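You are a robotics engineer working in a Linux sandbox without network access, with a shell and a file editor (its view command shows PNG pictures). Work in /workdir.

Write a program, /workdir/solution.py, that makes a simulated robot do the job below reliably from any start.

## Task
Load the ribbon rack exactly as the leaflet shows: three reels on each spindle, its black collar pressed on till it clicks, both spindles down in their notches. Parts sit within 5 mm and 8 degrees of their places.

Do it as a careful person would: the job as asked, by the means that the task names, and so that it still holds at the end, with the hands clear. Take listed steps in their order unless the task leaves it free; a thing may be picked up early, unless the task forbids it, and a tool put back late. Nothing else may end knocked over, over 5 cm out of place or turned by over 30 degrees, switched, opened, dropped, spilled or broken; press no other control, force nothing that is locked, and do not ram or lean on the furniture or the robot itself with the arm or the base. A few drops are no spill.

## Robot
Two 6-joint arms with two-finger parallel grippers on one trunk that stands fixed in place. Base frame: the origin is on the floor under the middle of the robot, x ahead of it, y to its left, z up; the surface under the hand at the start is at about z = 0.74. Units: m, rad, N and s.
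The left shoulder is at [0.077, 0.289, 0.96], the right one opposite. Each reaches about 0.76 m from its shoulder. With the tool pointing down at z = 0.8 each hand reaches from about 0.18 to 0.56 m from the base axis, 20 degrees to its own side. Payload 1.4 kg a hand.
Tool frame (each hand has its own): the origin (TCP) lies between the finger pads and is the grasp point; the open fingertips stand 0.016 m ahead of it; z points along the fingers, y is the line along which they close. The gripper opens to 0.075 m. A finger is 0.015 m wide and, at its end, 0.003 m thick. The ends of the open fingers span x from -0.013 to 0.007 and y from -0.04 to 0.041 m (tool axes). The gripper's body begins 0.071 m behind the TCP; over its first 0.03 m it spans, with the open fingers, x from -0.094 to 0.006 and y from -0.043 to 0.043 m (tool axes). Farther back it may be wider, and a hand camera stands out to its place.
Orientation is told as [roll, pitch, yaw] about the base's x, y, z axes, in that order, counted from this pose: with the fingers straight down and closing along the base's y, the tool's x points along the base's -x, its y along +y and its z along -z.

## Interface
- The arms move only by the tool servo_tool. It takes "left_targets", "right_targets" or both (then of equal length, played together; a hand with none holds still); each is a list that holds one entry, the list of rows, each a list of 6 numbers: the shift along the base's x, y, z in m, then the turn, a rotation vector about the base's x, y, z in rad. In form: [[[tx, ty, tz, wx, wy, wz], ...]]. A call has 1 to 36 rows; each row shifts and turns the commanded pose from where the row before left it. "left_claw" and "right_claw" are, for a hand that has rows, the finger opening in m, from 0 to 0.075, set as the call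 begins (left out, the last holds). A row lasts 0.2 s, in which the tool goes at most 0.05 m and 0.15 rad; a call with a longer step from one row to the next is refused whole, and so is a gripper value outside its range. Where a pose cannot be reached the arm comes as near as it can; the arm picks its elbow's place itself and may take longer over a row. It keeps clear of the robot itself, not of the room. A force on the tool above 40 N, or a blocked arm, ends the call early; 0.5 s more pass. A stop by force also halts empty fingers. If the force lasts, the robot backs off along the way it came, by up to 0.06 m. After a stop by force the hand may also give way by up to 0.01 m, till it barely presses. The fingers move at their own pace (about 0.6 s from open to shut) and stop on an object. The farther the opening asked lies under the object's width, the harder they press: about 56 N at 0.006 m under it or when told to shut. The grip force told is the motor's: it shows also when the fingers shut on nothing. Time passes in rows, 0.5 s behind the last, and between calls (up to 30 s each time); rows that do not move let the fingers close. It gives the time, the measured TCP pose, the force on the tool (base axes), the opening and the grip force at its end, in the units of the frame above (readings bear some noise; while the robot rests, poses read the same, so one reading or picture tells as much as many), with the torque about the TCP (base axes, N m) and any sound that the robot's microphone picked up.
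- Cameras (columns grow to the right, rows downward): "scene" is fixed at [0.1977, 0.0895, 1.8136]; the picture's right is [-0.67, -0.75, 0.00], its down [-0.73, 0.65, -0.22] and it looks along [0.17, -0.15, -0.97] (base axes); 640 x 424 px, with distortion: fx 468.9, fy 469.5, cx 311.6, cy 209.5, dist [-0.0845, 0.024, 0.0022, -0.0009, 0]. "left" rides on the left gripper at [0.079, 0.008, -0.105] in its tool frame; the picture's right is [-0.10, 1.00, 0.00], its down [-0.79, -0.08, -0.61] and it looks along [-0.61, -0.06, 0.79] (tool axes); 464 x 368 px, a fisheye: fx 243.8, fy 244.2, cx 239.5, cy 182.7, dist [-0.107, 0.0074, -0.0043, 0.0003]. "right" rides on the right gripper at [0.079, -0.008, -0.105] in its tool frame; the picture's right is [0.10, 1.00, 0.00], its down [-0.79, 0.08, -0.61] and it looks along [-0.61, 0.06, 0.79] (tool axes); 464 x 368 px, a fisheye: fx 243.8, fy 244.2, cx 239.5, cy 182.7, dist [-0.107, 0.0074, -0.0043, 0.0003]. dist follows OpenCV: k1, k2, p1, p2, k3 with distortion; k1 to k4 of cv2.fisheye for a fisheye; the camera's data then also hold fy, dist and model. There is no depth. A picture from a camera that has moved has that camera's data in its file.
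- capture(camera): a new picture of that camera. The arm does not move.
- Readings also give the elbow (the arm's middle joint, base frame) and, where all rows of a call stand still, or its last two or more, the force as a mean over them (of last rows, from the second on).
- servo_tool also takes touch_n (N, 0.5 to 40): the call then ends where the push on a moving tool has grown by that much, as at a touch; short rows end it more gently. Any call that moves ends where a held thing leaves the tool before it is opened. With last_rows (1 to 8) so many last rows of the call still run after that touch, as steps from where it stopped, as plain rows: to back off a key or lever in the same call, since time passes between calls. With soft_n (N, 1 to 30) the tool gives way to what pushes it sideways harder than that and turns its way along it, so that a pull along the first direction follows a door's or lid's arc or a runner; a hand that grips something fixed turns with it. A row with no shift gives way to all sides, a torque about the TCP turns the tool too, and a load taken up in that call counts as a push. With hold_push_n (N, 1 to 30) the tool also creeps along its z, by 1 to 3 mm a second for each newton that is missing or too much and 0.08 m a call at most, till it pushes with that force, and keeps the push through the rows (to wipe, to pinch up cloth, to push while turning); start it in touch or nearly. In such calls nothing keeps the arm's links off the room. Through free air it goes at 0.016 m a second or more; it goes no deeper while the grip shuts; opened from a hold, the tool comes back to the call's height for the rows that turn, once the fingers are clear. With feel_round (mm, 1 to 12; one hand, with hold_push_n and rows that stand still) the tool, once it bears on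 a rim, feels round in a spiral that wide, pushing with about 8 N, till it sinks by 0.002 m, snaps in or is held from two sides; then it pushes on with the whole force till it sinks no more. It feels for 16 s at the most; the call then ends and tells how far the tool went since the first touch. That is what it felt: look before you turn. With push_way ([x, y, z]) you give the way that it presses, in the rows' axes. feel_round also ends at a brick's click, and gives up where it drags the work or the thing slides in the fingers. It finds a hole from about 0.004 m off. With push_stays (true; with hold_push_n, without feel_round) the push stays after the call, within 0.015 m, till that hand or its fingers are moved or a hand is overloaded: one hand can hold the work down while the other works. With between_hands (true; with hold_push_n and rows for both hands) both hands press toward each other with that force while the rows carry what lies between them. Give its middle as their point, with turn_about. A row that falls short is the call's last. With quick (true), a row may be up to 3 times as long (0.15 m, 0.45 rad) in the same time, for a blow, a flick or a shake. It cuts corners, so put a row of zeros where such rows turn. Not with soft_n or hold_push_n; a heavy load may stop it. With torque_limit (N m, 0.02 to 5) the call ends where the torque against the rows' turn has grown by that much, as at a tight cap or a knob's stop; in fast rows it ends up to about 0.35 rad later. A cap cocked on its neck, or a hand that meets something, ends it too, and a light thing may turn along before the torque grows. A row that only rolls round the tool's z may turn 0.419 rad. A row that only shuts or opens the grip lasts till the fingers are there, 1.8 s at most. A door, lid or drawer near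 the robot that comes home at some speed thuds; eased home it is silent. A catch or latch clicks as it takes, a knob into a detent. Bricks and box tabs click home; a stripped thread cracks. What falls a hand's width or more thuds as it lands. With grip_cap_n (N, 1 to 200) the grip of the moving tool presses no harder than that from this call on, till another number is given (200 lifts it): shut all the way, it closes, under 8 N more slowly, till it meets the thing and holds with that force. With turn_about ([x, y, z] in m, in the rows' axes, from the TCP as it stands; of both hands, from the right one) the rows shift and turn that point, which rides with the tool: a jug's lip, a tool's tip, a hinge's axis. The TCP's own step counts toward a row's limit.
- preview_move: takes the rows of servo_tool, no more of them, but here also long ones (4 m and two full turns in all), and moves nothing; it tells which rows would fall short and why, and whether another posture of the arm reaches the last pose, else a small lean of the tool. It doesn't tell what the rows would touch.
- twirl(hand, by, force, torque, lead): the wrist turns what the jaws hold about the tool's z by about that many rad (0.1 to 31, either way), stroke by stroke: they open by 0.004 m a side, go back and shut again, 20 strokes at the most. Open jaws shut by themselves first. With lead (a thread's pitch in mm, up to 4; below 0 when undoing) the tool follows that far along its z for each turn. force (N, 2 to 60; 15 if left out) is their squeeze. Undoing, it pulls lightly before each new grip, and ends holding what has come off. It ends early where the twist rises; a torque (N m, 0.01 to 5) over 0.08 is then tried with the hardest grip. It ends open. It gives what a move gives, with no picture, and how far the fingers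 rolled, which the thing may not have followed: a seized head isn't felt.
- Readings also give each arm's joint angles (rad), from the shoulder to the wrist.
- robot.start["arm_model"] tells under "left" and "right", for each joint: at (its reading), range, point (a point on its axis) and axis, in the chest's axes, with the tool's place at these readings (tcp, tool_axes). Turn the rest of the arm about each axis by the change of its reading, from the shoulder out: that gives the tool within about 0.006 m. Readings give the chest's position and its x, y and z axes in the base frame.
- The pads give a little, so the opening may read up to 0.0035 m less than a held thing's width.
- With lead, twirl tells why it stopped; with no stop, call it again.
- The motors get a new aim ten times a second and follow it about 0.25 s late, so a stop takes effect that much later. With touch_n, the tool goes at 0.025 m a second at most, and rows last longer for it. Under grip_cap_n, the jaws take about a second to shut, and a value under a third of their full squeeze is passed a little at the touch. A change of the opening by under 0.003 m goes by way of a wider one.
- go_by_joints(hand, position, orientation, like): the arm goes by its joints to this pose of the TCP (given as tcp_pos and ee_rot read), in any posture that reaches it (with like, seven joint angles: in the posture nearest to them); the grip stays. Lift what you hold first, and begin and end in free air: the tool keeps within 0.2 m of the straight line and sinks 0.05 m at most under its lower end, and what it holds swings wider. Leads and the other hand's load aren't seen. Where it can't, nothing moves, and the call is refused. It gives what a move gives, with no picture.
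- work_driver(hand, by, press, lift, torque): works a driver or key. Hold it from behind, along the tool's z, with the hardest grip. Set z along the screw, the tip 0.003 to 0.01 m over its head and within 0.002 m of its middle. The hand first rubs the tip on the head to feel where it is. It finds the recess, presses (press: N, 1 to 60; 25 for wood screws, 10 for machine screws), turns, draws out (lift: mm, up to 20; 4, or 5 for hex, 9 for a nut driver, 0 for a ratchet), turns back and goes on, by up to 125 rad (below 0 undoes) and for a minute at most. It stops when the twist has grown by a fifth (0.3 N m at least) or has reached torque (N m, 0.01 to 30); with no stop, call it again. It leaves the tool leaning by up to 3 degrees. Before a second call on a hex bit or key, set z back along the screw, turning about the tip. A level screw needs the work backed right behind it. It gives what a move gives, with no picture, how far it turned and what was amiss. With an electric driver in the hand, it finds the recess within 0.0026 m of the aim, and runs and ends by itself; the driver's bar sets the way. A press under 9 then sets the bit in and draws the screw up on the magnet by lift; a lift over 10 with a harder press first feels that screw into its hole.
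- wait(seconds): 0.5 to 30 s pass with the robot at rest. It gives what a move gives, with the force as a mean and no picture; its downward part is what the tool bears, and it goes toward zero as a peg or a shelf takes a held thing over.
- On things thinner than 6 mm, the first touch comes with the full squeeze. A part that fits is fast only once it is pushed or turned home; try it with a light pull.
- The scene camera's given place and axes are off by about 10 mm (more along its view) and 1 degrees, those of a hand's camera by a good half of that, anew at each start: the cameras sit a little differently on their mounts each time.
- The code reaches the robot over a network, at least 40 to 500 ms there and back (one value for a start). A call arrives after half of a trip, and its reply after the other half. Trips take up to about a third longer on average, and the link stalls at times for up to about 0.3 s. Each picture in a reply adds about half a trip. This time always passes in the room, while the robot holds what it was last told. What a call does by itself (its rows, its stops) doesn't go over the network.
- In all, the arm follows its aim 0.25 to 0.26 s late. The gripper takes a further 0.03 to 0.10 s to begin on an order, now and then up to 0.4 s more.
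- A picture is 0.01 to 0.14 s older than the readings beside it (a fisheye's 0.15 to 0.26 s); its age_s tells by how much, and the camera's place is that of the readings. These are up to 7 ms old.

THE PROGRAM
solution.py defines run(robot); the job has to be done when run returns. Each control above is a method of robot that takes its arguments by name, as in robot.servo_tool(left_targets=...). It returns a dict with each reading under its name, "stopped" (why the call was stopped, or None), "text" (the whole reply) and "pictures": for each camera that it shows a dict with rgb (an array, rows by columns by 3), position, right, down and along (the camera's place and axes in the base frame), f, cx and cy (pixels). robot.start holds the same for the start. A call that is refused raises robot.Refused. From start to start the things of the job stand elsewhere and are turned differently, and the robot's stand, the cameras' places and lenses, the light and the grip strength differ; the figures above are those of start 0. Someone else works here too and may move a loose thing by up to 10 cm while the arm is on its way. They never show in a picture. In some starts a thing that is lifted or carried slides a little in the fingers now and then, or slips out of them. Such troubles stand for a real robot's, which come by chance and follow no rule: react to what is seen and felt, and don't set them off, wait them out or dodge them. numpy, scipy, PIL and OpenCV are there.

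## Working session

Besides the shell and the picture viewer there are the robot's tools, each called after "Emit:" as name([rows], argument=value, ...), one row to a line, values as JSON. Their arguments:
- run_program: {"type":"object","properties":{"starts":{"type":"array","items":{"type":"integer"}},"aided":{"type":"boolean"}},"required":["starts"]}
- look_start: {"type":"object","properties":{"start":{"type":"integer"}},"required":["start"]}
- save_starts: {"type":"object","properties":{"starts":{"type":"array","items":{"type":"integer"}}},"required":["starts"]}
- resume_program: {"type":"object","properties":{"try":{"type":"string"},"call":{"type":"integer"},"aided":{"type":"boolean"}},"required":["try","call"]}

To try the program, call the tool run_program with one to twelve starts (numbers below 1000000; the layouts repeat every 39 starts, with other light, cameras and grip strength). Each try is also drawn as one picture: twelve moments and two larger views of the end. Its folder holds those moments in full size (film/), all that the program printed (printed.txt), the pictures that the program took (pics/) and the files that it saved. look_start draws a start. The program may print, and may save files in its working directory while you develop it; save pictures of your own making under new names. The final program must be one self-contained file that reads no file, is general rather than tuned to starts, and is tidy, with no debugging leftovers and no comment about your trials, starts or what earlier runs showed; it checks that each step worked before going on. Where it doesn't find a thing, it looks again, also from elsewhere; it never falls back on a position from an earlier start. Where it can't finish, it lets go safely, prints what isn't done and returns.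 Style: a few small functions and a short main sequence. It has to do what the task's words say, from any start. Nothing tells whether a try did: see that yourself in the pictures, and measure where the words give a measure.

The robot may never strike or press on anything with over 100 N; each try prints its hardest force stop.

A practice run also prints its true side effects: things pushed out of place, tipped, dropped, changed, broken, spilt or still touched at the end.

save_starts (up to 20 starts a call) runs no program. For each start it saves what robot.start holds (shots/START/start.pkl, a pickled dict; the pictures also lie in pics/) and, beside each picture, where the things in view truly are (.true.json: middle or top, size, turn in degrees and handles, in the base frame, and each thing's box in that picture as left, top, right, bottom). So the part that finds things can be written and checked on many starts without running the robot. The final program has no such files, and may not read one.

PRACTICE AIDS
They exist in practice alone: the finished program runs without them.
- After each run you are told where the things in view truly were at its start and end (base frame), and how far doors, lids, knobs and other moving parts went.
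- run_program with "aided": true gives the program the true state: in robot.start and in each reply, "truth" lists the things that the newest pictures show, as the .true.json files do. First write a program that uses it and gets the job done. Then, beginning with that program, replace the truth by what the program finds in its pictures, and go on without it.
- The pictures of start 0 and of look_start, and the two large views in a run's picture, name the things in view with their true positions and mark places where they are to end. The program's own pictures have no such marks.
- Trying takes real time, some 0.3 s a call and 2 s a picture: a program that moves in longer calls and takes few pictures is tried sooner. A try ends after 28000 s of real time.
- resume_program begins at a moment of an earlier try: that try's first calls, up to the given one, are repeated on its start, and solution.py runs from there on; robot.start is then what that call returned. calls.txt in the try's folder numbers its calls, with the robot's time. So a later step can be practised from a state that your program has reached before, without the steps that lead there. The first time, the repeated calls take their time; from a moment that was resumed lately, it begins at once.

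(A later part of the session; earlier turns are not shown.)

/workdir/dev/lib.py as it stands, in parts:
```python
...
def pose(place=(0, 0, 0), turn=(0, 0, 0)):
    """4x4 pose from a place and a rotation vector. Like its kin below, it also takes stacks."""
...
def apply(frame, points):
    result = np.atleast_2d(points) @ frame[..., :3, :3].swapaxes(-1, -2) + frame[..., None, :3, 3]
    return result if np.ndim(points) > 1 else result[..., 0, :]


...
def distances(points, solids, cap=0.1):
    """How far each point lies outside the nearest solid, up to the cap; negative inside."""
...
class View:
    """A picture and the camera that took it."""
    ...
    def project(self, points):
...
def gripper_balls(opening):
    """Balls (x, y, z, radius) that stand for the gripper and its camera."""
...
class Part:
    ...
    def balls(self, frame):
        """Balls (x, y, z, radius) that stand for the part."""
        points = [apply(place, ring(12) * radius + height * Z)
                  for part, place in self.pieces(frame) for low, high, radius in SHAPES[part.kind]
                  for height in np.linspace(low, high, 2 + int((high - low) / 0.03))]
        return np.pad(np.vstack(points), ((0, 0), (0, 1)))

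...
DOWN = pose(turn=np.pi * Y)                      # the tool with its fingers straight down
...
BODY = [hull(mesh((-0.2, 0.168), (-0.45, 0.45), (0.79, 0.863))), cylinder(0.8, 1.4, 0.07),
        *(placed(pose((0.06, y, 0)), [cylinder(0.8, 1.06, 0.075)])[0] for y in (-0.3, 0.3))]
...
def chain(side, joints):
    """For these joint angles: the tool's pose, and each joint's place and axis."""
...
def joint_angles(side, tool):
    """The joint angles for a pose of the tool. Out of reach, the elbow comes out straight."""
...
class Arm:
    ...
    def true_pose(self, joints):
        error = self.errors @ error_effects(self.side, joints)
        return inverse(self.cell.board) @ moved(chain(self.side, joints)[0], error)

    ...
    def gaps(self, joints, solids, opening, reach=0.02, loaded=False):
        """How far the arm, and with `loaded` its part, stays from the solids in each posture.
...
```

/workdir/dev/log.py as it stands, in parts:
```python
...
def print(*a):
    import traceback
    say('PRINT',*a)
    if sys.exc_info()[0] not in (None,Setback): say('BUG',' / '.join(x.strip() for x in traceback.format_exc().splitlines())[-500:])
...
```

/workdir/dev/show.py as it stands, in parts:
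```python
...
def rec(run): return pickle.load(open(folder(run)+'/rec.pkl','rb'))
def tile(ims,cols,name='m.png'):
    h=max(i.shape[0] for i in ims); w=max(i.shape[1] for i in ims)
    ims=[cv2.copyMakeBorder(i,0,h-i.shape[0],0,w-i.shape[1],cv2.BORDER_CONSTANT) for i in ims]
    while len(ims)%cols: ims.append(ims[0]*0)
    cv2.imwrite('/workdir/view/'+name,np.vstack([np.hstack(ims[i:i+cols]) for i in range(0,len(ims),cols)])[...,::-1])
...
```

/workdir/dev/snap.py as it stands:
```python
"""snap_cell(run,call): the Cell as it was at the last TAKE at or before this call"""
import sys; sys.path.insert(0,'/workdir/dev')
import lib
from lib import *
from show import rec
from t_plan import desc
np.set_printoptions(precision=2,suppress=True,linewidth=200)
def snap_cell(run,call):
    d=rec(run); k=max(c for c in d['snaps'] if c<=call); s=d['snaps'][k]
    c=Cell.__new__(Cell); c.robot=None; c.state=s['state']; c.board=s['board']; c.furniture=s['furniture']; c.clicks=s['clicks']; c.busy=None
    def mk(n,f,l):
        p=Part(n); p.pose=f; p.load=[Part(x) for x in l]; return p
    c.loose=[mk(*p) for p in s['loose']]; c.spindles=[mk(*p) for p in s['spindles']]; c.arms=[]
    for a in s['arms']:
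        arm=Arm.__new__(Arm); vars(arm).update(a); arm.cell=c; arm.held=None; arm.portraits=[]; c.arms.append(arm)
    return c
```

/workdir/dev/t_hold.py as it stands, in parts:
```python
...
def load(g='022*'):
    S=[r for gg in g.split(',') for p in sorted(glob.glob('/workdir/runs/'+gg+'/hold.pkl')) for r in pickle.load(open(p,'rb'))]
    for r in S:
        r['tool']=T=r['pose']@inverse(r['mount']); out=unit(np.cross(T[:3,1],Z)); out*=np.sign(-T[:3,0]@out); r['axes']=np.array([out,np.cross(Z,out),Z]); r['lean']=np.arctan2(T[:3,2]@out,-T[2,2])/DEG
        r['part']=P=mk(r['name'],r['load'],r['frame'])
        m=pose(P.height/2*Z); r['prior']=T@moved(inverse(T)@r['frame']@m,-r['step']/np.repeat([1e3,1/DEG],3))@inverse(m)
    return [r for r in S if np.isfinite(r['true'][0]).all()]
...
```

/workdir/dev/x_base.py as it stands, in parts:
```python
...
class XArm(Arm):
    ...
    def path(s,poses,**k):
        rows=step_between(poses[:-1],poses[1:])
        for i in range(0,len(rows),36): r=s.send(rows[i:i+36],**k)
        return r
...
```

Emit:
run_program(starts=[134,136,137,138,139,140,141,142,143,144,145,146], aided=true)

```text
start 134: the program ran to its end; ended at 678 s after 396 calls; force stops 0; side effects: none; picture: runs/032_start134/film.png
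truly, at the start (base frame, m): wooden spindle middle [0.359, 0.31, 0.813], turned -31.0 degrees; red ribbon reel middle [0.46, -0.044, 0.76], turned 54.0 degrees; white ribbon reel middle [0.247, 0.067, 0.76], turned 112.0 degrees; green ribbon reel middle [0.284, 0.252, 0.76], turned -136.0 degrees; wooden spindle middle [0.481, -0.134, 0.813], turned 43.0 degrees; blue ribbon reel middle [0.513, -0.308, 0.751], turned 42.0 degrees; yellow ribbon reel middle [0.539, 0.264, 0.76], turned -78.0 degrees; pink ribbon reel middle [0.411, -0.169, 0.76], turned 77.0 degrees; black collar middle [0.469, 0.391, 0.755], turned -34.0 degrees; black collar middle [0.553, -0.217, 0.751], turned -155.0 degrees; ribbon rack middle [0.41, 0.085, 0.796], turned -90.0 degrees; ribbon project board middle [0.39, 0.085, 0.754], turned -90.0 degrees
truly, at the end (base frame, m): wooden spindle middle [0.45, 0.086, 0.831], turned -180.0 degrees; red ribbon reel middle [0.369, 0.107, 0.804], turned -180.0 degrees; white ribbon reel middle [0.369, 0.084, 0.804], turned -180.0 degrees; green ribbon reel middle [0.37, 0.061, 0.804], turned 0.0 degrees; wooden spindle middle [0.369, 0.084, 0.805], turned -180.0 degrees; blue ribbon reel middle [0.45, 0.108, 0.83], turned 180.0 degrees; yellow ribbon reel middle [0.45, 0.085, 0.83], turned 0.0 degrees; pink ribbon reel middle [0.45, 0.063, 0.83], turned -180.0 degrees; black collar middle [0.45, 0.046, 0.831], turned 0.0 degrees; black collar middle [0.369, 0.044, 0.805], turned 0.0 degrees

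start 136: the program ran to its end; ended at 687 s after 410 calls; force stops 0; side effects: none; picture: runs/032_start136/film.png
truly, at the start (base frame, m): wooden spindle middle [0.278, -0.088, 0.813], turned 144.0 degrees; red ribbon reel middle [0.407, -0.251, 0.76], turned -75.0 degrees; white ribbon reel middle [0.438, 0.098, 0.76], turned 3.0 degrees; green ribbon reel middle [0.431, 0.177, 0.76], turned 154.0 degrees; wooden spindle middle [0.301, -0.326, 0.813], turned -117.0 degrees; blue ribbon reel middle [0.303, -0.17, 0.76], turned 28.0 degrees; yellow ribbon reel middle [0.53, 0.166, 0.76], turned 101.0 degrees; pink ribbon reel middle [0.465, -0.394, 0.751], turned -50.0 degrees; black collar middle [0.262, 0.291, 0.755], turned 40.0 degrees; black collar middle [0.545, -0.13, 0.753], turned -37.0 degrees; ribbon rack middle [0.41, -0.015, 0.796], turned -90.0 degrees; ribbon project board middle [0.39, -0.015, 0.754], turned -90.0 degrees
truly, at the end (base frame, m): wooden spindle middle [0.37, -0.015, 0.805], turned 0.0 degrees; red ribbon reel middle [0.37, 0.008, 0.804], turned 180.0 degrees; white ribbon reel middle [0.371, -0.016, 0.804], turned 180.0 degrees; green ribbon reel middle [0.371, -0.038, 0.804], turned 0.0 degrees; wooden spindle middle [0.45, -0.014, 0.831], turned 180.0 degrees; blue ribbon reel middle [0.451, 0.009, 0.83], turned 180.0 degrees; yellow ribbon reel middle [0.451, -0.015, 0.83], turned 180.0 degrees; pink ribbon reel middle [0.451, -0.037, 0.83], turned 180.0 degrees; black collar middle [0.45, -0.054, 0.831], turned 0.0 degrees; black collar middle [0.37, -0.055, 0.805], turned 0.0 degrees

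start 137: the program ran to its end; ended at 584 s after 373 calls; force stops 0; side effects: none; picture: runs/032_start137/film.png
truly, at the start (base frame, m): wooden spindle middle [0.609, 0.327, 0.804], turned -93.0 degrees; red ribbon reel middle [0.617, -0.225, 0.751], turned 7.0 degrees; white ribbon reel middle [0.489, 0.405, 0.76], turned 171.0 degrees; green ribbon reel middle [0.36, 0.408, 0.76], turned 77.0 degrees; wooden spindle middle [0.57, -0.142, 0.813], turned -10.0 degrees; blue ribbon reel middle [0.335, -0.092, 0.76], turned -15.0 degrees; yellow ribbon reel middle [0.506, 0.318, 0.76], turned 61.0 degrees; pink ribbon reel middle [0.478, -0.119, 0.76], turned 133.0 degrees; black collar middle [0.433, 0.309, 0.755], turned -173.0 degrees; black collar middle [0.302, 0.146, 0.755], turned 30.0 degrees; ribbon rack middle [0.46, 0.085, 0.796], turned -90.0 degrees; ribbon project board middle [0.44, 0.085, 0.754], turned -90.0 degrees
truly, at the end (base frame, m): wooden spindle middle [0.42, 0.085, 0.805], turned 180.0 degrees; red ribbon reel middle [0.42, 0.108, 0.804], turned 180.0 degrees; white ribbon reel middle [0.42, 0.086, 0.804], turned 0.0 degrees; green ribbon reel middle [0.42, 0.062, 0.804], turned 0.0 degrees; wooden spindle middle [0.5, 0.084, 0.831], turned 0.0 degrees; blue ribbon reel middle [0.5, 0.107, 0.83], turned 0.0 degrees; yellow ribbon reel middle [0.5, 0.084, 0.83], turned 0.0 degrees; pink ribbon reel middle [0.499, 0.061, 0.83], turned 180.0 degrees; black collar middle [0.42, 0.045, 0.805], turned 180.0 degrees; black collar middle [0.499, 0.043, 0.831], turned 0.0 degrees

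start 138: the program ran to its end; ended at 787 s after 389 calls; force stops 0; side effects: none; picture: runs/032_start138/film.png
truly, at the start (base frame, m): wooden spindle middle [0.425, 0.217, 0.813], turned -32.0 degrees; red ribbon reel middle [0.504, -0.213, 0.76], turned -46.0 degrees; white ribbon reel middle [0.355, 0.38, 0.759], turned -73.0 degrees; green ribbon reel middle [0.297, 0.272, 0.76], turned -174.0 degrees; wooden spindle middle [0.567, -0.057, 0.813], turned -174.0 degrees; blue ribbon reel middle [0.412, -0.269, 0.76], turned 116.0 degrees; yellow ribbon reel middle [0.479, 0.34, 0.76], turned -62.0 degrees; pink ribbon reel middle [0.588, -0.144, 0.76], turned 88.0 degrees; black collar middle [0.535, 0.155, 0.755], turned -173.0 degrees; black collar middle [0.283, -0.198, 0.752], turned -177.0 degrees; ribbon rack middle [0.46, 0.035, 0.796], turned -90.0 degrees; ribbon project board middle [0.44, 0.035, 0.754], turned -90.0 degrees
truly, at the end (base frame, m): wooden spindle middle [0.499, 0.034, 0.831], turned -180.0 degrees; red ribbon reel middle [0.421, 0.058, 0.804], turned 180.0 degrees; white ribbon reel middle [0.421, 0.035, 0.804], turned 0.0 degrees; green ribbon reel middle [0.42, 0.012, 0.804], turned 0.0 degrees; wooden spindle middle [0.421, 0.035, 0.805], turned 0.0 degrees; blue ribbon reel middle [0.499, 0.056, 0.83], turned 0.0 degrees; yellow ribbon reel middle [0.5, 0.034, 0.83], turned 1.0 degrees; pink ribbon reel middle [0.499, 0.011, 0.83], turned 0.0 degrees; black collar middle [0.499, -0.006, 0.831], turned 0.0 degrees; black collar middle [0.421, -0.005, 0.805], turned 0.0 degrees

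start 139: the program ran to its end; ended at 737 s after 409 calls; force stops 0; side effects: none; picture: runs/032_start139/film.png
truly, at the start (base frame, m): wooden spindle middle [0.551, 0.285, 0.813], turned 25.0 degrees; red ribbon reel middle [0.501, -0.312, 0.751], turned -126.0 degrees; white ribbon reel middle [0.637, 0.221, 0.76], turned -96.0 degrees; green ribbon reel middle [0.482, 0.405, 0.76], turned -54.0 degrees; wooden spindle middle [0.359, 0.027, 0.813], turned 112.0 degrees; blue ribbon reel middle [0.369, -0.227, 0.76], turned 148.0 degrees; yellow ribbon reel middle [0.358, 0.342, 0.76], turned -98.0 degrees; pink ribbon reel middle [0.632, -0.049, 0.76], turned -26.0 degrees; black collar middle [0.434, 0.21, 0.755], turned 59.0 degrees; black collar middle [0.388, -0.121, 0.755], turned 7.0 degrees; ribbon rack middle [0.51, 0.085, 0.796], turned -90.0 degrees; ribbon project board middle [0.49, 0.085, 0.754], turned -90.0 degrees
truly, at the end (base frame, m): wooden spindle middle [0.47, 0.086, 0.805], turned 0.0 degrees; red ribbon reel middle [0.471, 0.109, 0.804], turned 180.0 degrees; white ribbon reel middle [0.471, 0.086, 0.804], turned 180.0 degrees; green ribbon reel middle [0.47, 0.063, 0.804], turned 180.0 degrees; wooden spindle middle [0.55, 0.086, 0.831], turned 0.0 degrees; blue ribbon reel middle [0.55, 0.108, 0.83], turned 0.0 degrees; yellow ribbon reel middle [0.55, 0.085, 0.83], turned 0.0 degrees; pink ribbon reel middle [0.55, 0.062, 0.83], turned -180.0 degrees; black collar middle [0.47, 0.045, 0.805], turned 0.0 degrees; black collar middle [0.55, 0.045, 0.831], turned 180.0 degrees

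start 140: the program ran to its end; ended at 704 s after 353 calls; force stops 0; side effects: none; picture: runs/032_start140/film.png
truly, at the start (base frame, m): wooden spindle middle [0.646, -0.135, 0.804], turned -89.0 degrees; red ribbon reel middle [0.606, -0.333, 0.76], turned -52.0 degrees; white ribbon reel middle [0.57, 0.221, 0.76], turned -84.0 degrees; green ribbon reel middle [0.463, 0.262, 0.76], turned 86.0 degrees; wooden spindle middle [0.453, -0.309, 0.813], turned -29.0 degrees; blue ribbon reel middle [0.349, -0.246, 0.76], turned 116.0 degrees; yellow ribbon reel middle [0.527, 0.135, 0.76], turned 16.0 degrees; pink ribbon reel middle [0.521, -0.462, 0.751], turned -34.0 degrees; black collar middle [0.665, 0.192, 0.746], turned -82.0 degrees; black collar middle [0.569, -0.247, 0.755], turned 177.0 degrees
truly, at the end (base frame, m): wooden spindle middle [0.55, -0.064, 0.831], turned -180.0 degrees; red ribbon reel middle [0.471, -0.041, 0.804], turned 180.0 degrees; white ribbon reel middle [0.471, -0.064, 0.804], turned 0.0 degrees; green ribbon reel middle [0.471, -0.087, 0.804], turned -180.0 degrees; wooden spindle middle [0.471, -0.064, 0.805], turned 180.0 degrees; blue ribbon reel middle [0.55, -0.041, 0.83], turned 0.0 degrees; yellow ribbon reel middle [0.55, -0.064, 0.83], turned 0.0 degrees; pink ribbon reel middle [0.55, -0.086, 0.83], turned -180.0 degrees; black collar middle [0.55, -0.104, 0.831], turned 0.0 degrees; black collar middle [0.471, -0.104, 0.805], turned 0.0 degrees

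start 141: the program ran to its end; ended at 375 s after 186 calls; force stops 0; side effects: none; picture: runs/032_start141/film.png
truly, at the start (base frame, m): wooden spindle middle [0.356, -0.119, 0.814], turned -94.0 degrees; red ribbon reel middle [0.463, -0.214, 0.76], turned -132.0 degrees; white ribbon reel middle [0.304, 0.244, 0.76], turned 171.0 degrees; green ribbon reel middle [0.219, 0.013, 0.76], turned 137.0 degrees; wooden spindle middle [0.342, -0.325, 0.804], turned -32.0 degrees; blue ribbon reel middle [0.21, -0.237, 0.76], turned 149.0 degrees; yellow ribbon reel middle [0.438, 0.171, 0.76], turned -8.0 degrees; pink ribbon reel middle [0.472, -0.12, 0.76], turned -43.0 degrees; black collar middle [0.221, 0.353, 0.755], turned 110.0 degrees; black collar middle [0.225, -0.334, 0.746], turned 166.0 degrees; ribbon rack middle [0.36, 0.035, 0.796], turned -90.0 degrees; ribbon project board middle [0.34, 0.035, 0.754], turned -90.0 degrees; ribbon leaflet middle [0.658, 0.033, 0.873], turned -91.0 degrees
truly, at the end (base frame, m): wooden spindle middle [0.321, 0.034, 0.805], turned -180.0 degrees; red ribbon reel middle [0.32, 0.057, 0.804], turned 0.0 degrees; white ribbon reel middle [0.321, 0.033, 0.804], turned 0.0 degrees; green ribbon reel middle [0.32, 0.011, 0.804], turned 0.0 degrees; wooden spindle middle [0.341, -0.1, 0.814], turned 2.0 degrees; blue ribbon reel middle [0.21, -0.237, 0.76], turned 149.0 degrees; yellow ribbon reel middle [0.438, 0.171, 0.76], turned -8.0 degrees; pink ribbon reel middle [0.472, -0.12, 0.76], turned -43.0 degrees; black collar middle [0.221, 0.353, 0.755], turned 110.0 degrees; black collar middle [0.321, -0.006, 0.805], turned 0.0 degrees; ribbon project board middle [0.34, 0.035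, 0.754], turned -90.0 degrees; ribbon rack middle [0.36, 0.035, 0.796], turned -90.0 degrees

start 142: the program ran to its end; ended at 694 s after 374 calls; force stops 0; side effects: none; picture: runs/032_start142/film.png
truly, at the start (base frame, m): wooden spindle middle [0.213, 0.099, 0.813], turned -64.0 degrees; red ribbon reel middle [0.256, -0.412, 0.758], turned -65.0 degrees; white ribbon reel middle [0.238, 0.219, 0.76], turned -4.0 degrees; green ribbon reel middle [0.349, 0.19, 0.76], turned 8.0 degrees; wooden spindle middle [0.454, -0.275, 0.813], turned -156.0 degrees; blue ribbon reel middle [0.385, -0.337, 0.76], turned 162.0 degrees; yellow ribbon reel middle [0.42, 0.042, 0.76], turned -105.0 degrees; pink ribbon reel middle [0.211, -0.092, 0.76], turned 109.0 degrees; black collar middle [0.287, 0.122, 0.755], turned -19.0 degrees; black collar middle [0.501, -0.027, 0.751], turned -69.0 degrees; ribbon rack middle [0.36, -0.065, 0.796], turned -90.0 degrees; ribbon project board middle [0.34, -0.065, 0.754], turned -90.0 degrees; ribbon leaflet middle [0.644, -0.016, 0.873], turned -87.0 degrees
truly, at the end (base frame, m): wooden spindle middle [0.401, -0.065, 0.831], turned -180.0 degrees; red ribbon reel middle [0.32, -0.042, 0.804], turned 180.0 degrees; white ribbon reel middle [0.32, -0.064, 0.804], turned 180.0 degrees; green ribbon reel middle [0.32, -0.087, 0.804], turned 180.0 degrees; wooden spindle middle [0.32, -0.065, 0.805], turned 0.0 degrees; blue ribbon reel middle [0.401, -0.042, 0.83], turned 0.0 degrees; yellow ribbon reel middle [0.401, -0.065, 0.83], turned 0.0 degrees; pink ribbon reel middle [0.401, -0.087, 0.83], turned 0.0 degrees; black collar middle [0.401, -0.105, 0.831], turned 0.0 degrees; black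 collar middle [0.32, -0.105, 0.805], turned 180.0 degrees

start 143: the program ran to its end; ended at 722 s after 333 calls; force stops 0; side effects: none; picture: runs/032_start143/film.png
truly, at the start (base frame, m): wooden spindle middle [0.23, 0.02, 0.813], turned -35.0 degrees; red ribbon reel middle [0.339, -0.16, 0.76], turned 63.0 degrees; white ribbon reel middle [0.333, 0.418, 0.76], turned -19.0 degrees; green ribbon reel middle [0.331, 0.32, 0.76], turned 2.0 degrees; wooden spindle middle [0.387, -0.075, 0.813], turned 25.0 degrees; blue ribbon reel middle [0.468, -0.082, 0.76], turned 141.0 degrees; yellow ribbon reel middle [0.487, 0.198, 0.76], turned 105.0 degrees; pink ribbon reel middle [0.222, -0.231, 0.76], turned -79.0 degrees; black collar middle [0.26, 0.421, 0.755], turned -40.0 degrees; black collar middle [0.225, -0.077, 0.755], turned 170.0 degrees; ribbon rack middle [0.36, 0.085, 0.796], turned -90.0 degrees; ribbon project board middle [0.34, 0.085, 0.754], turned -90.0 degrees; ribbon leaflet middle [0.663, 0.152, 0.873], turned -93.0 degrees
truly, at the end (base frame, m): wooden spindle middle [0.4, 0.085, 0.831], turned 0.0 degrees; red ribbon reel middle [0.321, 0.109, 0.804], turned 180.0 degrees; white ribbon reel middle [0.321, 0.086, 0.804], turned 0.0 degrees; green ribbon reel middle [0.321, 0.064, 0.804], turned 180.0 degrees; wooden spindle middle [0.321, 0.086, 0.805], turned 180.0 degrees; blue ribbon reel middle [0.4, 0.107, 0.83], turned 0.0 degrees; yellow ribbon reel middle [0.4, 0.084, 0.83], turned 180.0 degrees; pink ribbon reel middle [0.4, 0.062, 0.83], turned 0.0 degrees; black collar middle [0.4, 0.045, 0.831], turned 0.0 degrees; black collar middle [0.321, 0.045, 0.805], turned 0.0 degrees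; ribbon rack middle [0.36, 0.085, 0.796], turned -90.0 degrees

start 144: the program ran to its end; ended at 632 s after 340 calls; force stops 0; side effects: none; picture: runs/032_start144/film.png
truly, at the start (base frame, m): wooden spindle middle [0.53, 0.012, 0.813], turned 95.0 degrees; red ribbon reel middle [0.281, -0.346, 0.76], turned 57.0 degrees; white ribbon reel middle [0.368, 0.238, 0.76], turned 100.0 degrees; green ribbon reel middle [0.348, 0.384, 0.751], turned 87.0 degrees; wooden spindle middle [0.255, 0.141, 0.813], turned 164.0 degrees; blue ribbon reel middle [0.41, -0.322, 0.76], turned -25.0 degrees; yellow ribbon reel middle [0.255, 0.217, 0.76], turned -154.0 degrees; pink ribbon reel middle [0.563, -0.363, 0.756], turned -9.0 degrees; black collar middle [0.273, -0.14, 0.755], turned -71.0 degrees; black collar middle [0.522, -0.177, 0.755], turned 77.0 degrees; ribbon rack middle [0.41, -0.015, 0.796], turned -90.0 degrees; ribbon project board middle [0.39, -0.015, 0.754], turned -90.0 degrees
truly, at the end (base frame, m): wooden spindle middle [0.369, -0.015, 0.805], turned 0.0 degrees; red ribbon reel middle [0.369, 0.008, 0.804], turned 0.0 degrees; white ribbon reel middle [0.369, -0.015, 0.804], turned 0.0 degrees; green ribbon reel middle [0.369, -0.037, 0.804], turned 0.0 degrees; wooden spindle middle [0.45, -0.016, 0.831], turned 0.0 degrees; blue ribbon reel middle [0.45, 0.007, 0.83], turned 180.0 degrees; yellow ribbon reel middle [0.45, -0.016, 0.83], turned 0.0 degrees; pink ribbon reel middle [0.45, -0.038, 0.83], turned -180.0 degrees; black collar middle [0.369, -0.055, 0.805], turned -180.0 degrees; black collar middle [0.45, -0.057, 0.831], turned 180.0 degrees

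start 145: the program ran to its end; ended at 575 s after 300 calls; force stops 0; side effects: none; picture: runs/032_start145/film.png
truly, at the start (base frame, m): wooden spindle middle [0.313, 0.106, 0.813], turned -90.0 degrees; red ribbon reel middle [0.417, -0.253, 0.76], turned 36.0 degrees; white ribbon reel middle [0.324, 0.32, 0.76], turned -70.0 degrees; green ribbon reel middle [0.441, 0.299, 0.76], turned -50.0 degrees; wooden spindle middle [0.319, -0.07, 0.813], turned -11.0 degrees; blue ribbon reel middle [0.484, -0.112, 0.76], turned -178.0 degrees; yellow ribbon reel middle [0.54, 0.378, 0.76], turned -73.0 degrees; pink ribbon reel middle [0.567, -0.031, 0.76], turned -112.0 degrees; black collar middle [0.301, 0.033, 0.755], turned 103.0 degrees; black collar middle [0.498, -0.262, 0.752], turned 77.0 degrees; ribbon rack middle [0.46, 0.085, 0.796], turned -90.0 degrees; ribbon project board middle [0.44, 0.085, 0.754], turned -90.0 degrees
truly, at the end (base frame, m): wooden spindle middle [0.5, 0.086, 0.831], turned 0.0 degrees; red ribbon reel middle [0.421, 0.109, 0.804], turned 180.0 degrees; white ribbon reel middle [0.421, 0.086, 0.804], turned 0.0 degrees; green ribbon reel middle [0.42, 0.063, 0.804], turned 180.0 degrees; wooden spindle middle [0.421, 0.086, 0.805], turned 180.0 degrees; blue ribbon reel middle [0.5, 0.109, 0.83], turned 0.0 degrees; yellow ribbon reel middle [0.5, 0.086, 0.83], turned 0.0 degrees; pink ribbon reel middle [0.5, 0.064, 0.83], turned 0.0 degrees; black collar middle [0.421, 0.046, 0.805], turned 0.0 degrees; black collar middle [0.5, 0.046, 0.831], turned 0.0 degrees

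start 146: the program ran to its end; ended at 696 s after 328 calls; force stops 0; side effects: none; picture: runs/032_start146/film.png
truly, at the start (base frame, m): wooden spindle middle [0.255, 0.381, 0.804], turned 91.0 degrees; red ribbon reel middle [0.227, -0.114, 0.76], turned -160.0 degrees; white ribbon reel middle [0.467, 0.161, 0.76], turned 121.0 degrees; green ribbon reel middle [0.205, 0.057, 0.76], turned 141.0 degrees; wooden spindle middle [0.496, -0.057, 0.804], turned 65.0 degrees; blue ribbon reel middle [0.446, -0.141, 0.76], turned -105.0 degrees; yellow ribbon reel middle [0.336, 0.35, 0.76], turned 137.0 degrees; pink ribbon reel middle [0.511, -0.278, 0.756], turned 151.0 degrees; black collar middle [0.222, 0.222, 0.755], turned -166.0 degrees; black collar middle [0.234, -0.271, 0.755], turned -164.0 degrees; ribbon rack middle [0.36, 0.035, 0.796], turned -90.0 degrees; ribbon project board middle [0.34, 0.035, 0.754], turned -90.0 degrees
truly, at the end (base frame, m): wooden spindle middle [0.4, 0.035, 0.831], turned 180.0 degrees; red ribbon reel middle [0.32, 0.058, 0.804], turned 0.0 degrees; white ribbon reel middle [0.32, 0.036, 0.804], turned 0.0 degrees; green ribbon reel middle [0.32, 0.013, 0.804], turned 180.0 degrees; wooden spindle middle [0.32, 0.035, 0.805], turned 1.0 degrees; blue ribbon reel middle [0.4, 0.057, 0.83], turned 0.0 degrees; yellow ribbon reel middle [0.4, 0.035, 0.83], turned 179.0 degrees; pink ribbon reel middle [0.4, 0.012, 0.83], turned 0.0 degrees; black collar middle [0.4, -0.006, 0.831], turned 0.0 degrees; black collar middle [0.32, -0.005, 0.805], turned 0.0 degrees
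```

```bash
cd /workdir && python3 dev/sum.py "032*" | cut -c1-260; grep -n "TAKE\|PUT\|PRINT\|SEEK" runs/032_start141/log.txt | tail -32 | cut -c1-170 | head -14
```

```text
== 032_start134 layout 17 OK | 396   678s  | takes 14 | pecks 8 pin@295:4xr99 | snaps 2
== 032_start136 layout 19 OK | 410   687s  | takes 17 | pecks 5 whi@84:3xr99 | snaps 2
    168   290s the collar part cannot be left there as it is held.
== 032_start137 layout 20 OK | 373   584s  | takes 15 | pecks 5 whi@86:3xl99 | snaps 2
== 032_start138 layout 21 OK | 389   786s  | takes 17 | pecks 2 | snaps 2
== 032_start139 layout 22 OK | 409   736s  | takes 20 | pecks 2 | snaps 2
    173   328s the fingers have missed the collar part.
    177   336s the collar part is not where it was.
    179   340s SEEK collar
    376   678s the spindle part lies otherwise than planned.
== 032_start140 layout 23 OK | 353   704s  | takes 17 | pecks 1 | snaps 2
    259   519s the pink part is not where it was.
== 032_start141 layout 24 BAD spindle:83 blue:358 yellow:157 pink:167 collar:83 | 186   375s  | takes 8 | pecks 0 | snaps 1
    171   363s the right arm was stopped: right hand out of reach, approached as far as the arm can.
    184   374s PRINT Giving up: too many setbacks. Not done: the back spindle, the check of the rack.
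    / recover(cell) / ~~~~~~~^^^^^^ / File "solution.py", line 1714, in <lambda> / new=lambda *a,**k: f(old,*a,**k) / ~^^^^^^^^^^^^ / File "solution.py", line 1780, in _ / if D['n']>int(open('/workdir/dev/maxset.txt').read()): raise KeyboardInterrupt('dev limi
== 032_start142 layout 25 OK | 374   694s  | takes 17 | pecks 3 | snaps 2
    314   589s the collar part is not where it was.
    316   593s SEEK collar
== 032_start143 layout 26 OK | 333   722s  | takes 16 | pecks 4 | snaps 2
    111   225s the collar part is not where it was.
    117   271s SEEK collar
    306   661s the spindle part lies otherwise than planned.
== 032_start144 layout 27 OK | 340   631s  | takes 14 | pecks 4 spi@26:3xl19 | snaps 2
== 032_start145 layout 28 OK | 300   574s  | takes 13 | pecks 2 | snaps 2
== 032_start146 layout 29 OK | 328   695s  | takes 15 | pecks 1 | snaps 2
31:  17    36s TAKE spindle by right cost 0.0 lean 10 from [  15.2 -152.8    0.7] to [   0.  -135.     1.5]
42:  24    77s PUT spindle [   0.  -135.     1.5]
58:  34    87s TAKE red by right cost 0.1 lean 10 from [ 122.8 -249.    -0. ] to [   0.  -135.    30.9]
69:  41   100s PUT red [   0.  -135.    30.9]
92:  55   117s TAKE white by left cost 0.6 lean 20 from [-36.2 209.1   0.9] to [   0.  -135.    52.9]
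104:  63   134s PUT white [   0.  -135.    52.9]
131:  81   156s TAKE green by right cost 3.8 lean -10 from [-121.   -21.7   -0.2] to [   0.  -135.    74.9]
144:  90   205s PUT green [   0.  -135.    74.9]
165: 102   222s TAKE collar by right cost 1.4 lean 0 from [-114.6 -368.8   -8.8] to [   0.  -135.    98.4]
177: 111   242s PUT collar [   0.  -135.    98.4]
196: 123   258s TAKE spindle by right cost 1.0 lean -50 from [   0.4 -135.5    0. ] to [-20.   62.5  55.5]
207: 130   271s PUT spindle [-20.   62.5  55.5]
230: 146   294s TAKE spindle by right cost 0.0 lean 10 from [   2.2 -360.5   -9.7] to [   0.  -135.     1.5]
241: 153   313s PUT spindle [   0.  -135.     1.5]
```

```bash
cd /workdir && sed -n '255,290p' runs/032_start141/log.txt | cut -c1-190; python3 - <<'EOF'
import sys; sys.path.insert(0,'/workdir/dev')
from lib import *
from show import rec
np.set_printoptions(precision=3,suppress=True,linewidth=200)
d=rec('32/141')
for c in (169,170,171,172,173,174):
    n,k,r=d['calls'][c-1]
    if n=='capture': print(c,'capture'); continue
    rows=np.array(k.get('right_targets',k.get('left_targets'))[0])
    print(c,len(rows),rows.sum(0),r['right_tcp_pos'],r['right_ee_rot'],r['right_joint angles'],[(x,r[x]) for x in r if 'reach' in x])
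print(d['calls'][170][2]['text'][:1200])
EOF
```

```text
 164   328s      glide r [  -6.9 -139.4  129.5] lag [-0.2  0.6  4.6] F [ 0.5 -0.4 -0.9] 
 165   328s   look r  787/1061 [ 0.6 -0.5 -0.3  0.1 -0.  -0.1]
 165   328s     loc spindle 0 0.75 [73.5 75.1 74.6] at [   0.4 -135.3    0.4] moved [ 0.3 -0.1 -1.1] axis [-0.   0.2 57.3]
 165   328s     loc spindle 0 0.75 [73.5 75.1 74.6] at [   0.4 -135.3    0.4] moved [ 0.3 -0.1 -1.1] axis [-0.   0.2 57.3]
 165   328s TAKE blue by right cost 2.7 lean -20 from [-130.3 -271.5    1.3] to [ -37.9 -235.     0. ]
 166   358s      travel r [-119.2 -261.6   76.1] lag [-1.1 -0.7 -1.1] F [0.3 0.1 0.9] 
 167   358s   look r  170/242 [-0.5  0.  -0.5 -0.1  0.  -0.1]
 167   358s     loc blue 0 0.95 [96.  95.1 95.1] at [-130.  -271.7   -0.2] moved [ 0.2 -0.  -1.5] axis [ 0.   0.1 57.3]
 168   360s      glide r [-120.2 -263.3   45.1] lag [-4.3 -2.  -1. ] F [-1.  -0.9  3.4] 
 169   360s   look r  191/245 [-0.1 -0.4 -0.3  0.3 -0.  -0.1]
 169   360s     loc blue 0 0.94 [94.3 94.3 93.4] at [-130.  -271.8    0.1] moved [-0.1 -0.2  0.3] axis [ 0.   0.  57.3]
 170   362s      nudge r [ -7.1  -4.8 -25.2] [-102.2 -251.8   24.5] lag [-29.2 -18.7  -4.2] F [-1.3 -1.4 10. ] {'the right forearm leant on something, up to 16 N': ''}
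 171   363s PRINT Setback: the right arm was stopped: right hand out of reach, approached as far as the arm can.
 171   363s RECOVER 1
 172   365s PRINT Setback: the right arm was stopped: right hand out of reach, approached as far as the arm can.
 172   365s RECOVER 2
 173   365s PRINT Setback: the right arm was stopped: right hand out of reach, approached as far as the arm can.
 173   365s RECOVER 3
 174   366s PRINT Setback: the right arm was stopped: right hand out of reach, approached as far as the arm can.
 174   366s RECOVER 4
 175   367s PRINT Setback: the right arm was stopped: right hand out of reach, approached as far as the arm can.
 175   367s RECOVER 5
 176   368s PRINT Setback: the right arm was stopped: right hand out of reach, approached as far as the arm can.
 176   368s RECOVER 6
 177   369s PRINT Setback: the right arm was stopped: right hand out of reach, approached as far as the arm can.
 177   369s RECOVER 7
 178   369s PRINT Setback: the right arm was stopped: right hand out of reach, approached as far as the arm can.
 178   369s RECOVER 8
 179   370s PRINT Setback: the right arm was stopped: right hand out of reach, approached as far as the arm can.
 179   370s RECOVER 9
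 180   371s PRINT Setback: the right arm was stopped: right hand out of reach, approached as far as the arm can.
 180   371s RECOVER 10
 181   372s PRINT Setback: the right arm was stopped: right hand out of reach, approached as far as the arm can.
 181   372s RECOVER 11
 182   373s PRINT Setback: the right arm was stopped: right hand out of reach, approached as far as the arm can.
 182   373s RECOVER 12
169 capture
170 4 [-0.007 -0.005 -0.025 -0.    -0.    -0.   ] [0.2401, -0.2209, 0.7762] [-0.031, 0.293, 0.885] [0.579, 0.489, 0.0, 2.234, 0.689, 1.688, -0.295] []
171 4 [-0.025 -0.017 -0.005 -0.    -0.    -0.   ] [0.239, -0.223, 0.7716] [-0.038, 0.274, 0.88] [0.574, 0.48, 0.0, 2.264, 0.648, 1.689, -0.297] [('right hand out of reach, approached as far as the arm can', "row 2 (row 2: the arm would meet the robot's body; short by 0.005 m and 0.0 rad)")]
172 10 [-0.    -0.     0.074 -0.     0.     0.   ] [0.2073, -0.2428, 0.8025] [0.011, 0.417, 0.9] [0.578, 0.419, 0.0, 2.283, 0.84, 1.689, -0.297] [('right hand out of reach, approached as far as the arm can', "row 6 (row 6: the arm would meet the robot's body; short by 0.007 m and 0.0 rad)")]
173 6 [-0.    -0.     0.045  0.     0.    -0.   ] [0.2072, -0.2428, 0.8025] [0.012, 0.417, 0.9] [0.578, 0.419, 0.0, 2.283, 0.84, 1.689, -0.297] [('right hand out of reach, approached as far as the arm can', "row 1 (row 1: the arm would meet the robot's body; short by 0.008 m and 0.0 rad)")]
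174 6 [ 0.     0.     0.045  0.    -0.     0.   ] [0.2072, -0.2429, 0.8025] [0.012, 0.417, 0.9] [0.578, 0.419, 0.0, 2.283, 0.84, 1.689, -0.297] [('right hand out of reach, approached as far as the arm can', "row 1 (row 1: the arm would meet the robot's body; short by 0.007 m and 0.0 rad)")]
time: 362.7
left_tcp_pos: [0.2661, 0.4601, 0.9996]
left_ee_rot: [0.0, 0.0, -0.002]
left_ft_force: [1.0, 0.9, -0.1]
left_ft_torque: [0.07, -0.01, 0.0]
left_opening: 0.0748
left_gripper_force: 0.0
left_joint angles: [-0.569, 0.098, 0.0, 1.646, 1.4, 1.571, -0.572]
left_elbow: [0.0978, 0.3241, 1.2243]
right_tcp_pos: [0.239, -0.223, 0.7716]
right_ee_rot: [-0.038, 0.274, 0.88]
right_ft_force: [5.6, 5.1, 13.6]
right_ft_torque: [0.51, -0.07, -0.23]
right_opening: 0.0748
right_gripper_force: 0.0
right_joint angles: [0.574, 0.48, 0.0, 2.264, 0.648, 1.689, -0.297]
right_elbow: [0.1778, -0.2226, 1.194]
right hand out of reach, approached as far as the arm can: row 2 (row 2: the arm would meet the robot's body; short by 0.005 m and 0.0 rad)
right joints allow a turn about the tool's z of: [1.92, 0.0]
the right forearm leant on something, up to 15 N
chest position: [-0.0002, 0.0002, 0.9599]
chest axes: [[1.0, 0.0, 0.0001], [0.0, 1.0, -0.0001], [-0.0001, 0.0001, 1.0]]
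```

```bash
cd /workdir && ls runs/032_start141 runs/032_start141/film | head -40; cat > /tmp/t2.py <<'EOF'
import sys; sys.path.insert(0,'/workdir/dev')
from lib import *
from show import rec
from snap import snap_cell
np.set_printoptions(precision=3,suppress=True,linewidth=200)
d=rec('32/141'); c=snap_cell('32/141',170); a=c.arms[1]
print('board',c.board[:3,3], 'errors',a.errors[:10])
for k in (166,168,170,171,172):
    c.state=d['calls'][k-1][2]; a.swing=joint_angles(-1,a.reading)[0]; j=a.joints
    T,places,_=chain(-1,j); balls=gripper_balls(.075); p=apply(T,balls[:,:3]); g=distances(p,BODY[:1])-balls[:,3]; i=g.argmin()
    pt=apply(c.board@a.true_pose(j),balls[:,:3]); g2=distances(pt,BODY[:1])-balls[:,3]
    print(k,'tcp',T[:3,3],'true',(c.board@a.tool)[:3,3],'places',places[2:5].ravel(),'gap',g[i],balls[i],p[i],'true gap',g2.min(),'all',a.gaps(j[None],c.furniture,.075,.05))
EOF
python3 /tmp/t2.py
```

```text
runs/032_start141:
calls.txt
film
film.png
log.txt
pics
printed.txt
rec.pkl
solution.py

runs/032_start141/film:
00_0s.png
01_23s.png
02_36s.png
03_81s.png
04_98s.png
05_117s.png
06_134s.png
07_192s.png
08_231s.png
09_280s.png
10_323s.png
11_375s.png
board [0.341 0.037 0.749] errors [-0.003 -0.017  0.004 -0.058 -0.005 -0.004  0.01   0.018  0.054  0.003]
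166 tcp [ 0.223 -0.231  0.829] true [ 0.222 -0.225  0.825] places [ 0.168 -0.237  1.202  0.328 -0.144  1.031  0.302 -0.158  0.963] gap 0.01814831793308258 [0.006 0.04  0.016 0.   ] [ 0.186 -0.211  0.818] true gap 0.017951473593711853 all [0.018]
168 tcp [ 0.222 -0.233  0.798] true [ 0.221 -0.226  0.795] places [ 0.178 -0.223  1.195  0.314 -0.135  1.002  0.29  -0.15   0.933] gap 0.01553376019001007 [0.006 0.04  0.016 0.   ] [ 0.184 -0.217  0.786] true gap 0.012606203556060791 all [0.016]
170 tcp [ 0.24  -0.221  0.776] true [ 0.239 -0.214  0.774] places [ 0.18  -0.222  1.193  0.31  -0.137  0.994  0.293 -0.148  0.923] gap 0.017038811206817626 [ 0.079  0.    -0.106  0.024] [ 0.209 -0.254  0.9  ] true gap 0.009546388149261474 all [0.017]
171 tcp [ 0.239 -0.223  0.772] true [ 0.238 -0.216  0.77 ] places [ 0.179 -0.223  1.194  0.305 -0.142  0.991  0.29  -0.152  0.92 ] gap 0.013700489163398742 [ 0.079  0.    -0.106  0.024] [ 0.206 -0.257  0.895] true gap 0.006348241329193115 all [0.014]
172 tcp [ 0.207 -0.243  0.803] true [ 0.206 -0.236  0.799] places [ 0.167 -0.23   1.201  0.3   -0.144  1.005  0.276 -0.16   0.937] gap 0.00042563676834106445 [0.006 0.04  0.016 0.   ] [ 0.168 -0.227  0.791] true gap -0.0020576119422912598 all [0.]
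```

View /workdir/runs/032_start141/film.png

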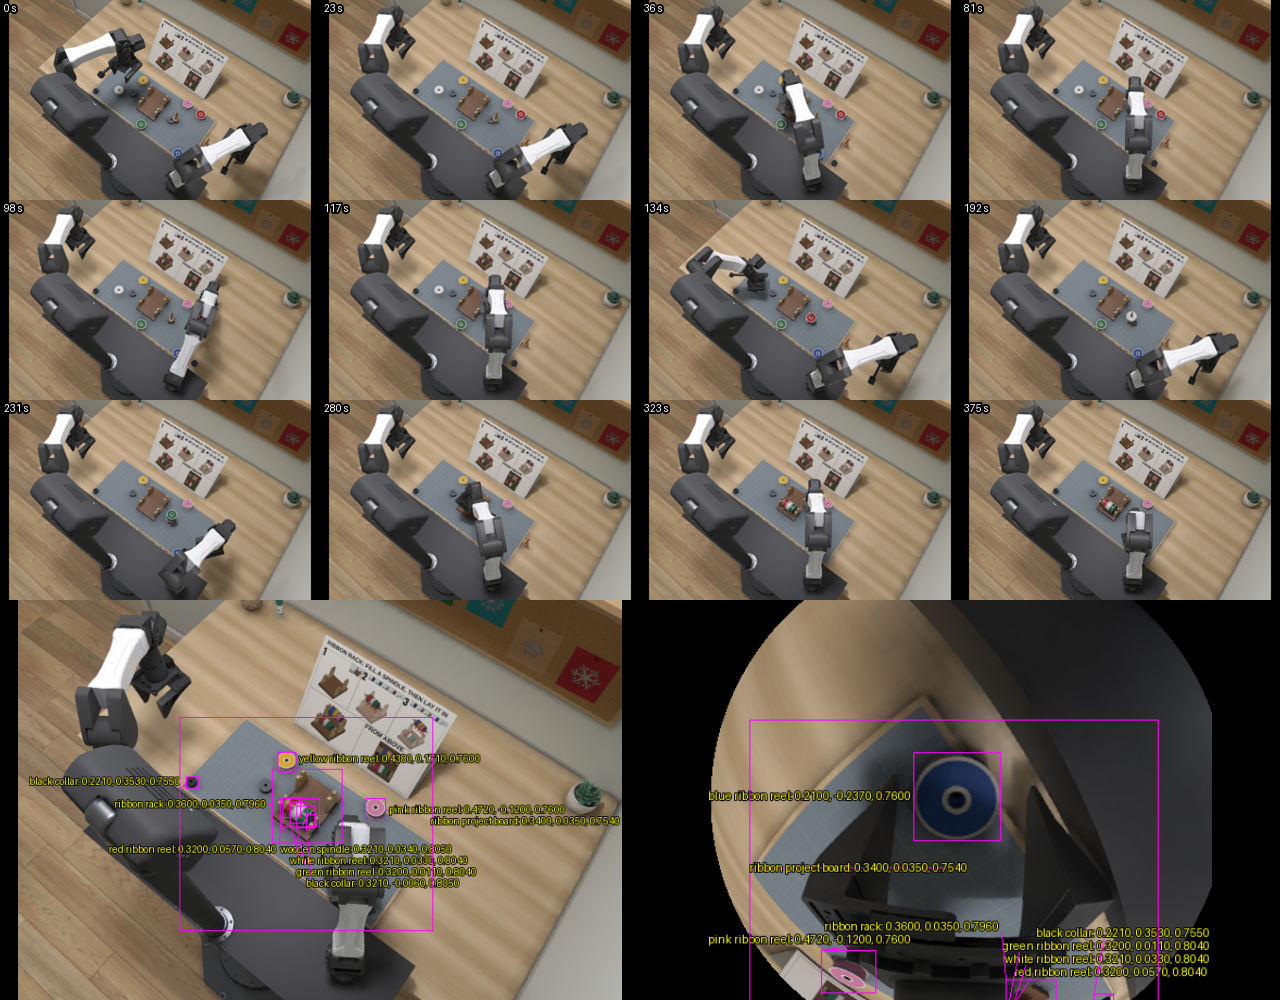

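```bash
cd /workdir && grep -H "leant" runs/0{2[4-9],3}*/log.txt | cut -c6-220 | head -30; echo; grep -ho "{'[a-z ]*" runs/0{2[4-9],3}*/log.txt | sort | uniq -c; ls runs/032_start141/pics | tail -3; python3 -c "
import cv2;print(cv2.imread('/workdir/runs/032_start141/film/11_375s.png').shape)"
```

```text
032_start141/log.txt: 170   362s      nudge r [ -7.1  -4.8 -25.2] [-102.2 -251.8   24.5] lag [-29.2 -18.7  -4.2] F [-1.3 -1.4 10. ] {'the right forearm leant on something, up to 16 N': ''}

    139 {'heard
      1 {'the right forearm leant on something
197_right.png
214_scene.json
214_scene.png
(400, 640, 3)
```

```bash
cd /workdir && cat > dev/t_wrist.py <<'EOF'
import sys,pickle; sys.path.insert(0,'/workdir/dev')
from lib import *
from show import tile,rec
ims=[]
def draw(st,pic,name):
    side=1 if name=='left' else -1; v=View(pic); sc=4
    T=pose(st[name+'_tcp_pos'],Rotation.from_euler('xyz',st[name+'_ee_rot']).as_rotvec())@DOWN
    j=joint_angles(side,T); T,places,axes=chain(side,j)
    im=cv2.resize(np.clip(255*(pic['rgb']/255.)**.6,0,255).astype(np.uint8),None,fx=sc,fy=sc,interpolation=cv2.INTER_CUBIC)
    def ball(p,r,col):
        c=v.project(p[None])[0]; rr=r*v.focal[0]/((p-v.eye)@v.pose[:3,2])
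        cv2.circle(im,tuple(((c+.5)*sc).astype(int).tolist()),max(2,int(rr*sc)),col,1)
    for b in gripper_balls(.075):
        if b[3]>.019: ball(apply(T,b[:3]),b[3],(0,255,0))
    for p in np.linspace(places[2],places[3],5): ball(p,.045,(0,255,255))
    for p in places[2:5]: ball(p,0,(255,0,0))
    ball(T[:3,3],0,(255,0,0))
    for d in (.03,.06,.09): ball(places[4]+axes[4]*side*d,0,(255,0,255))
    c=(v.project(places[4][None])[0]*sc).astype(int); h=220
    im=cv2.copyMakeBorder(im,h,h,h,h,cv2.BORDER_CONSTANT); c=np.clip(c,0,[im.shape[1]-2*h,im.shape[0]-2*h])
    return im[c[1]:c[1]+2*h,c[0]:c[0]+2*h]
for s in sys.argv[1].split(','):
    st=pickle.load(open('/workdir/shots/%s/start.pkl'%s[:-1],'rb'))
    ims.append(draw(st,st['pictures']['scene'],'left' if s[-1]=='l' else 'right'))
tile(ims,3)
EOF
python3 dev/t_wrist.py 4l,4r,6l,6r,14l,24l
```

```text
(no output)
```

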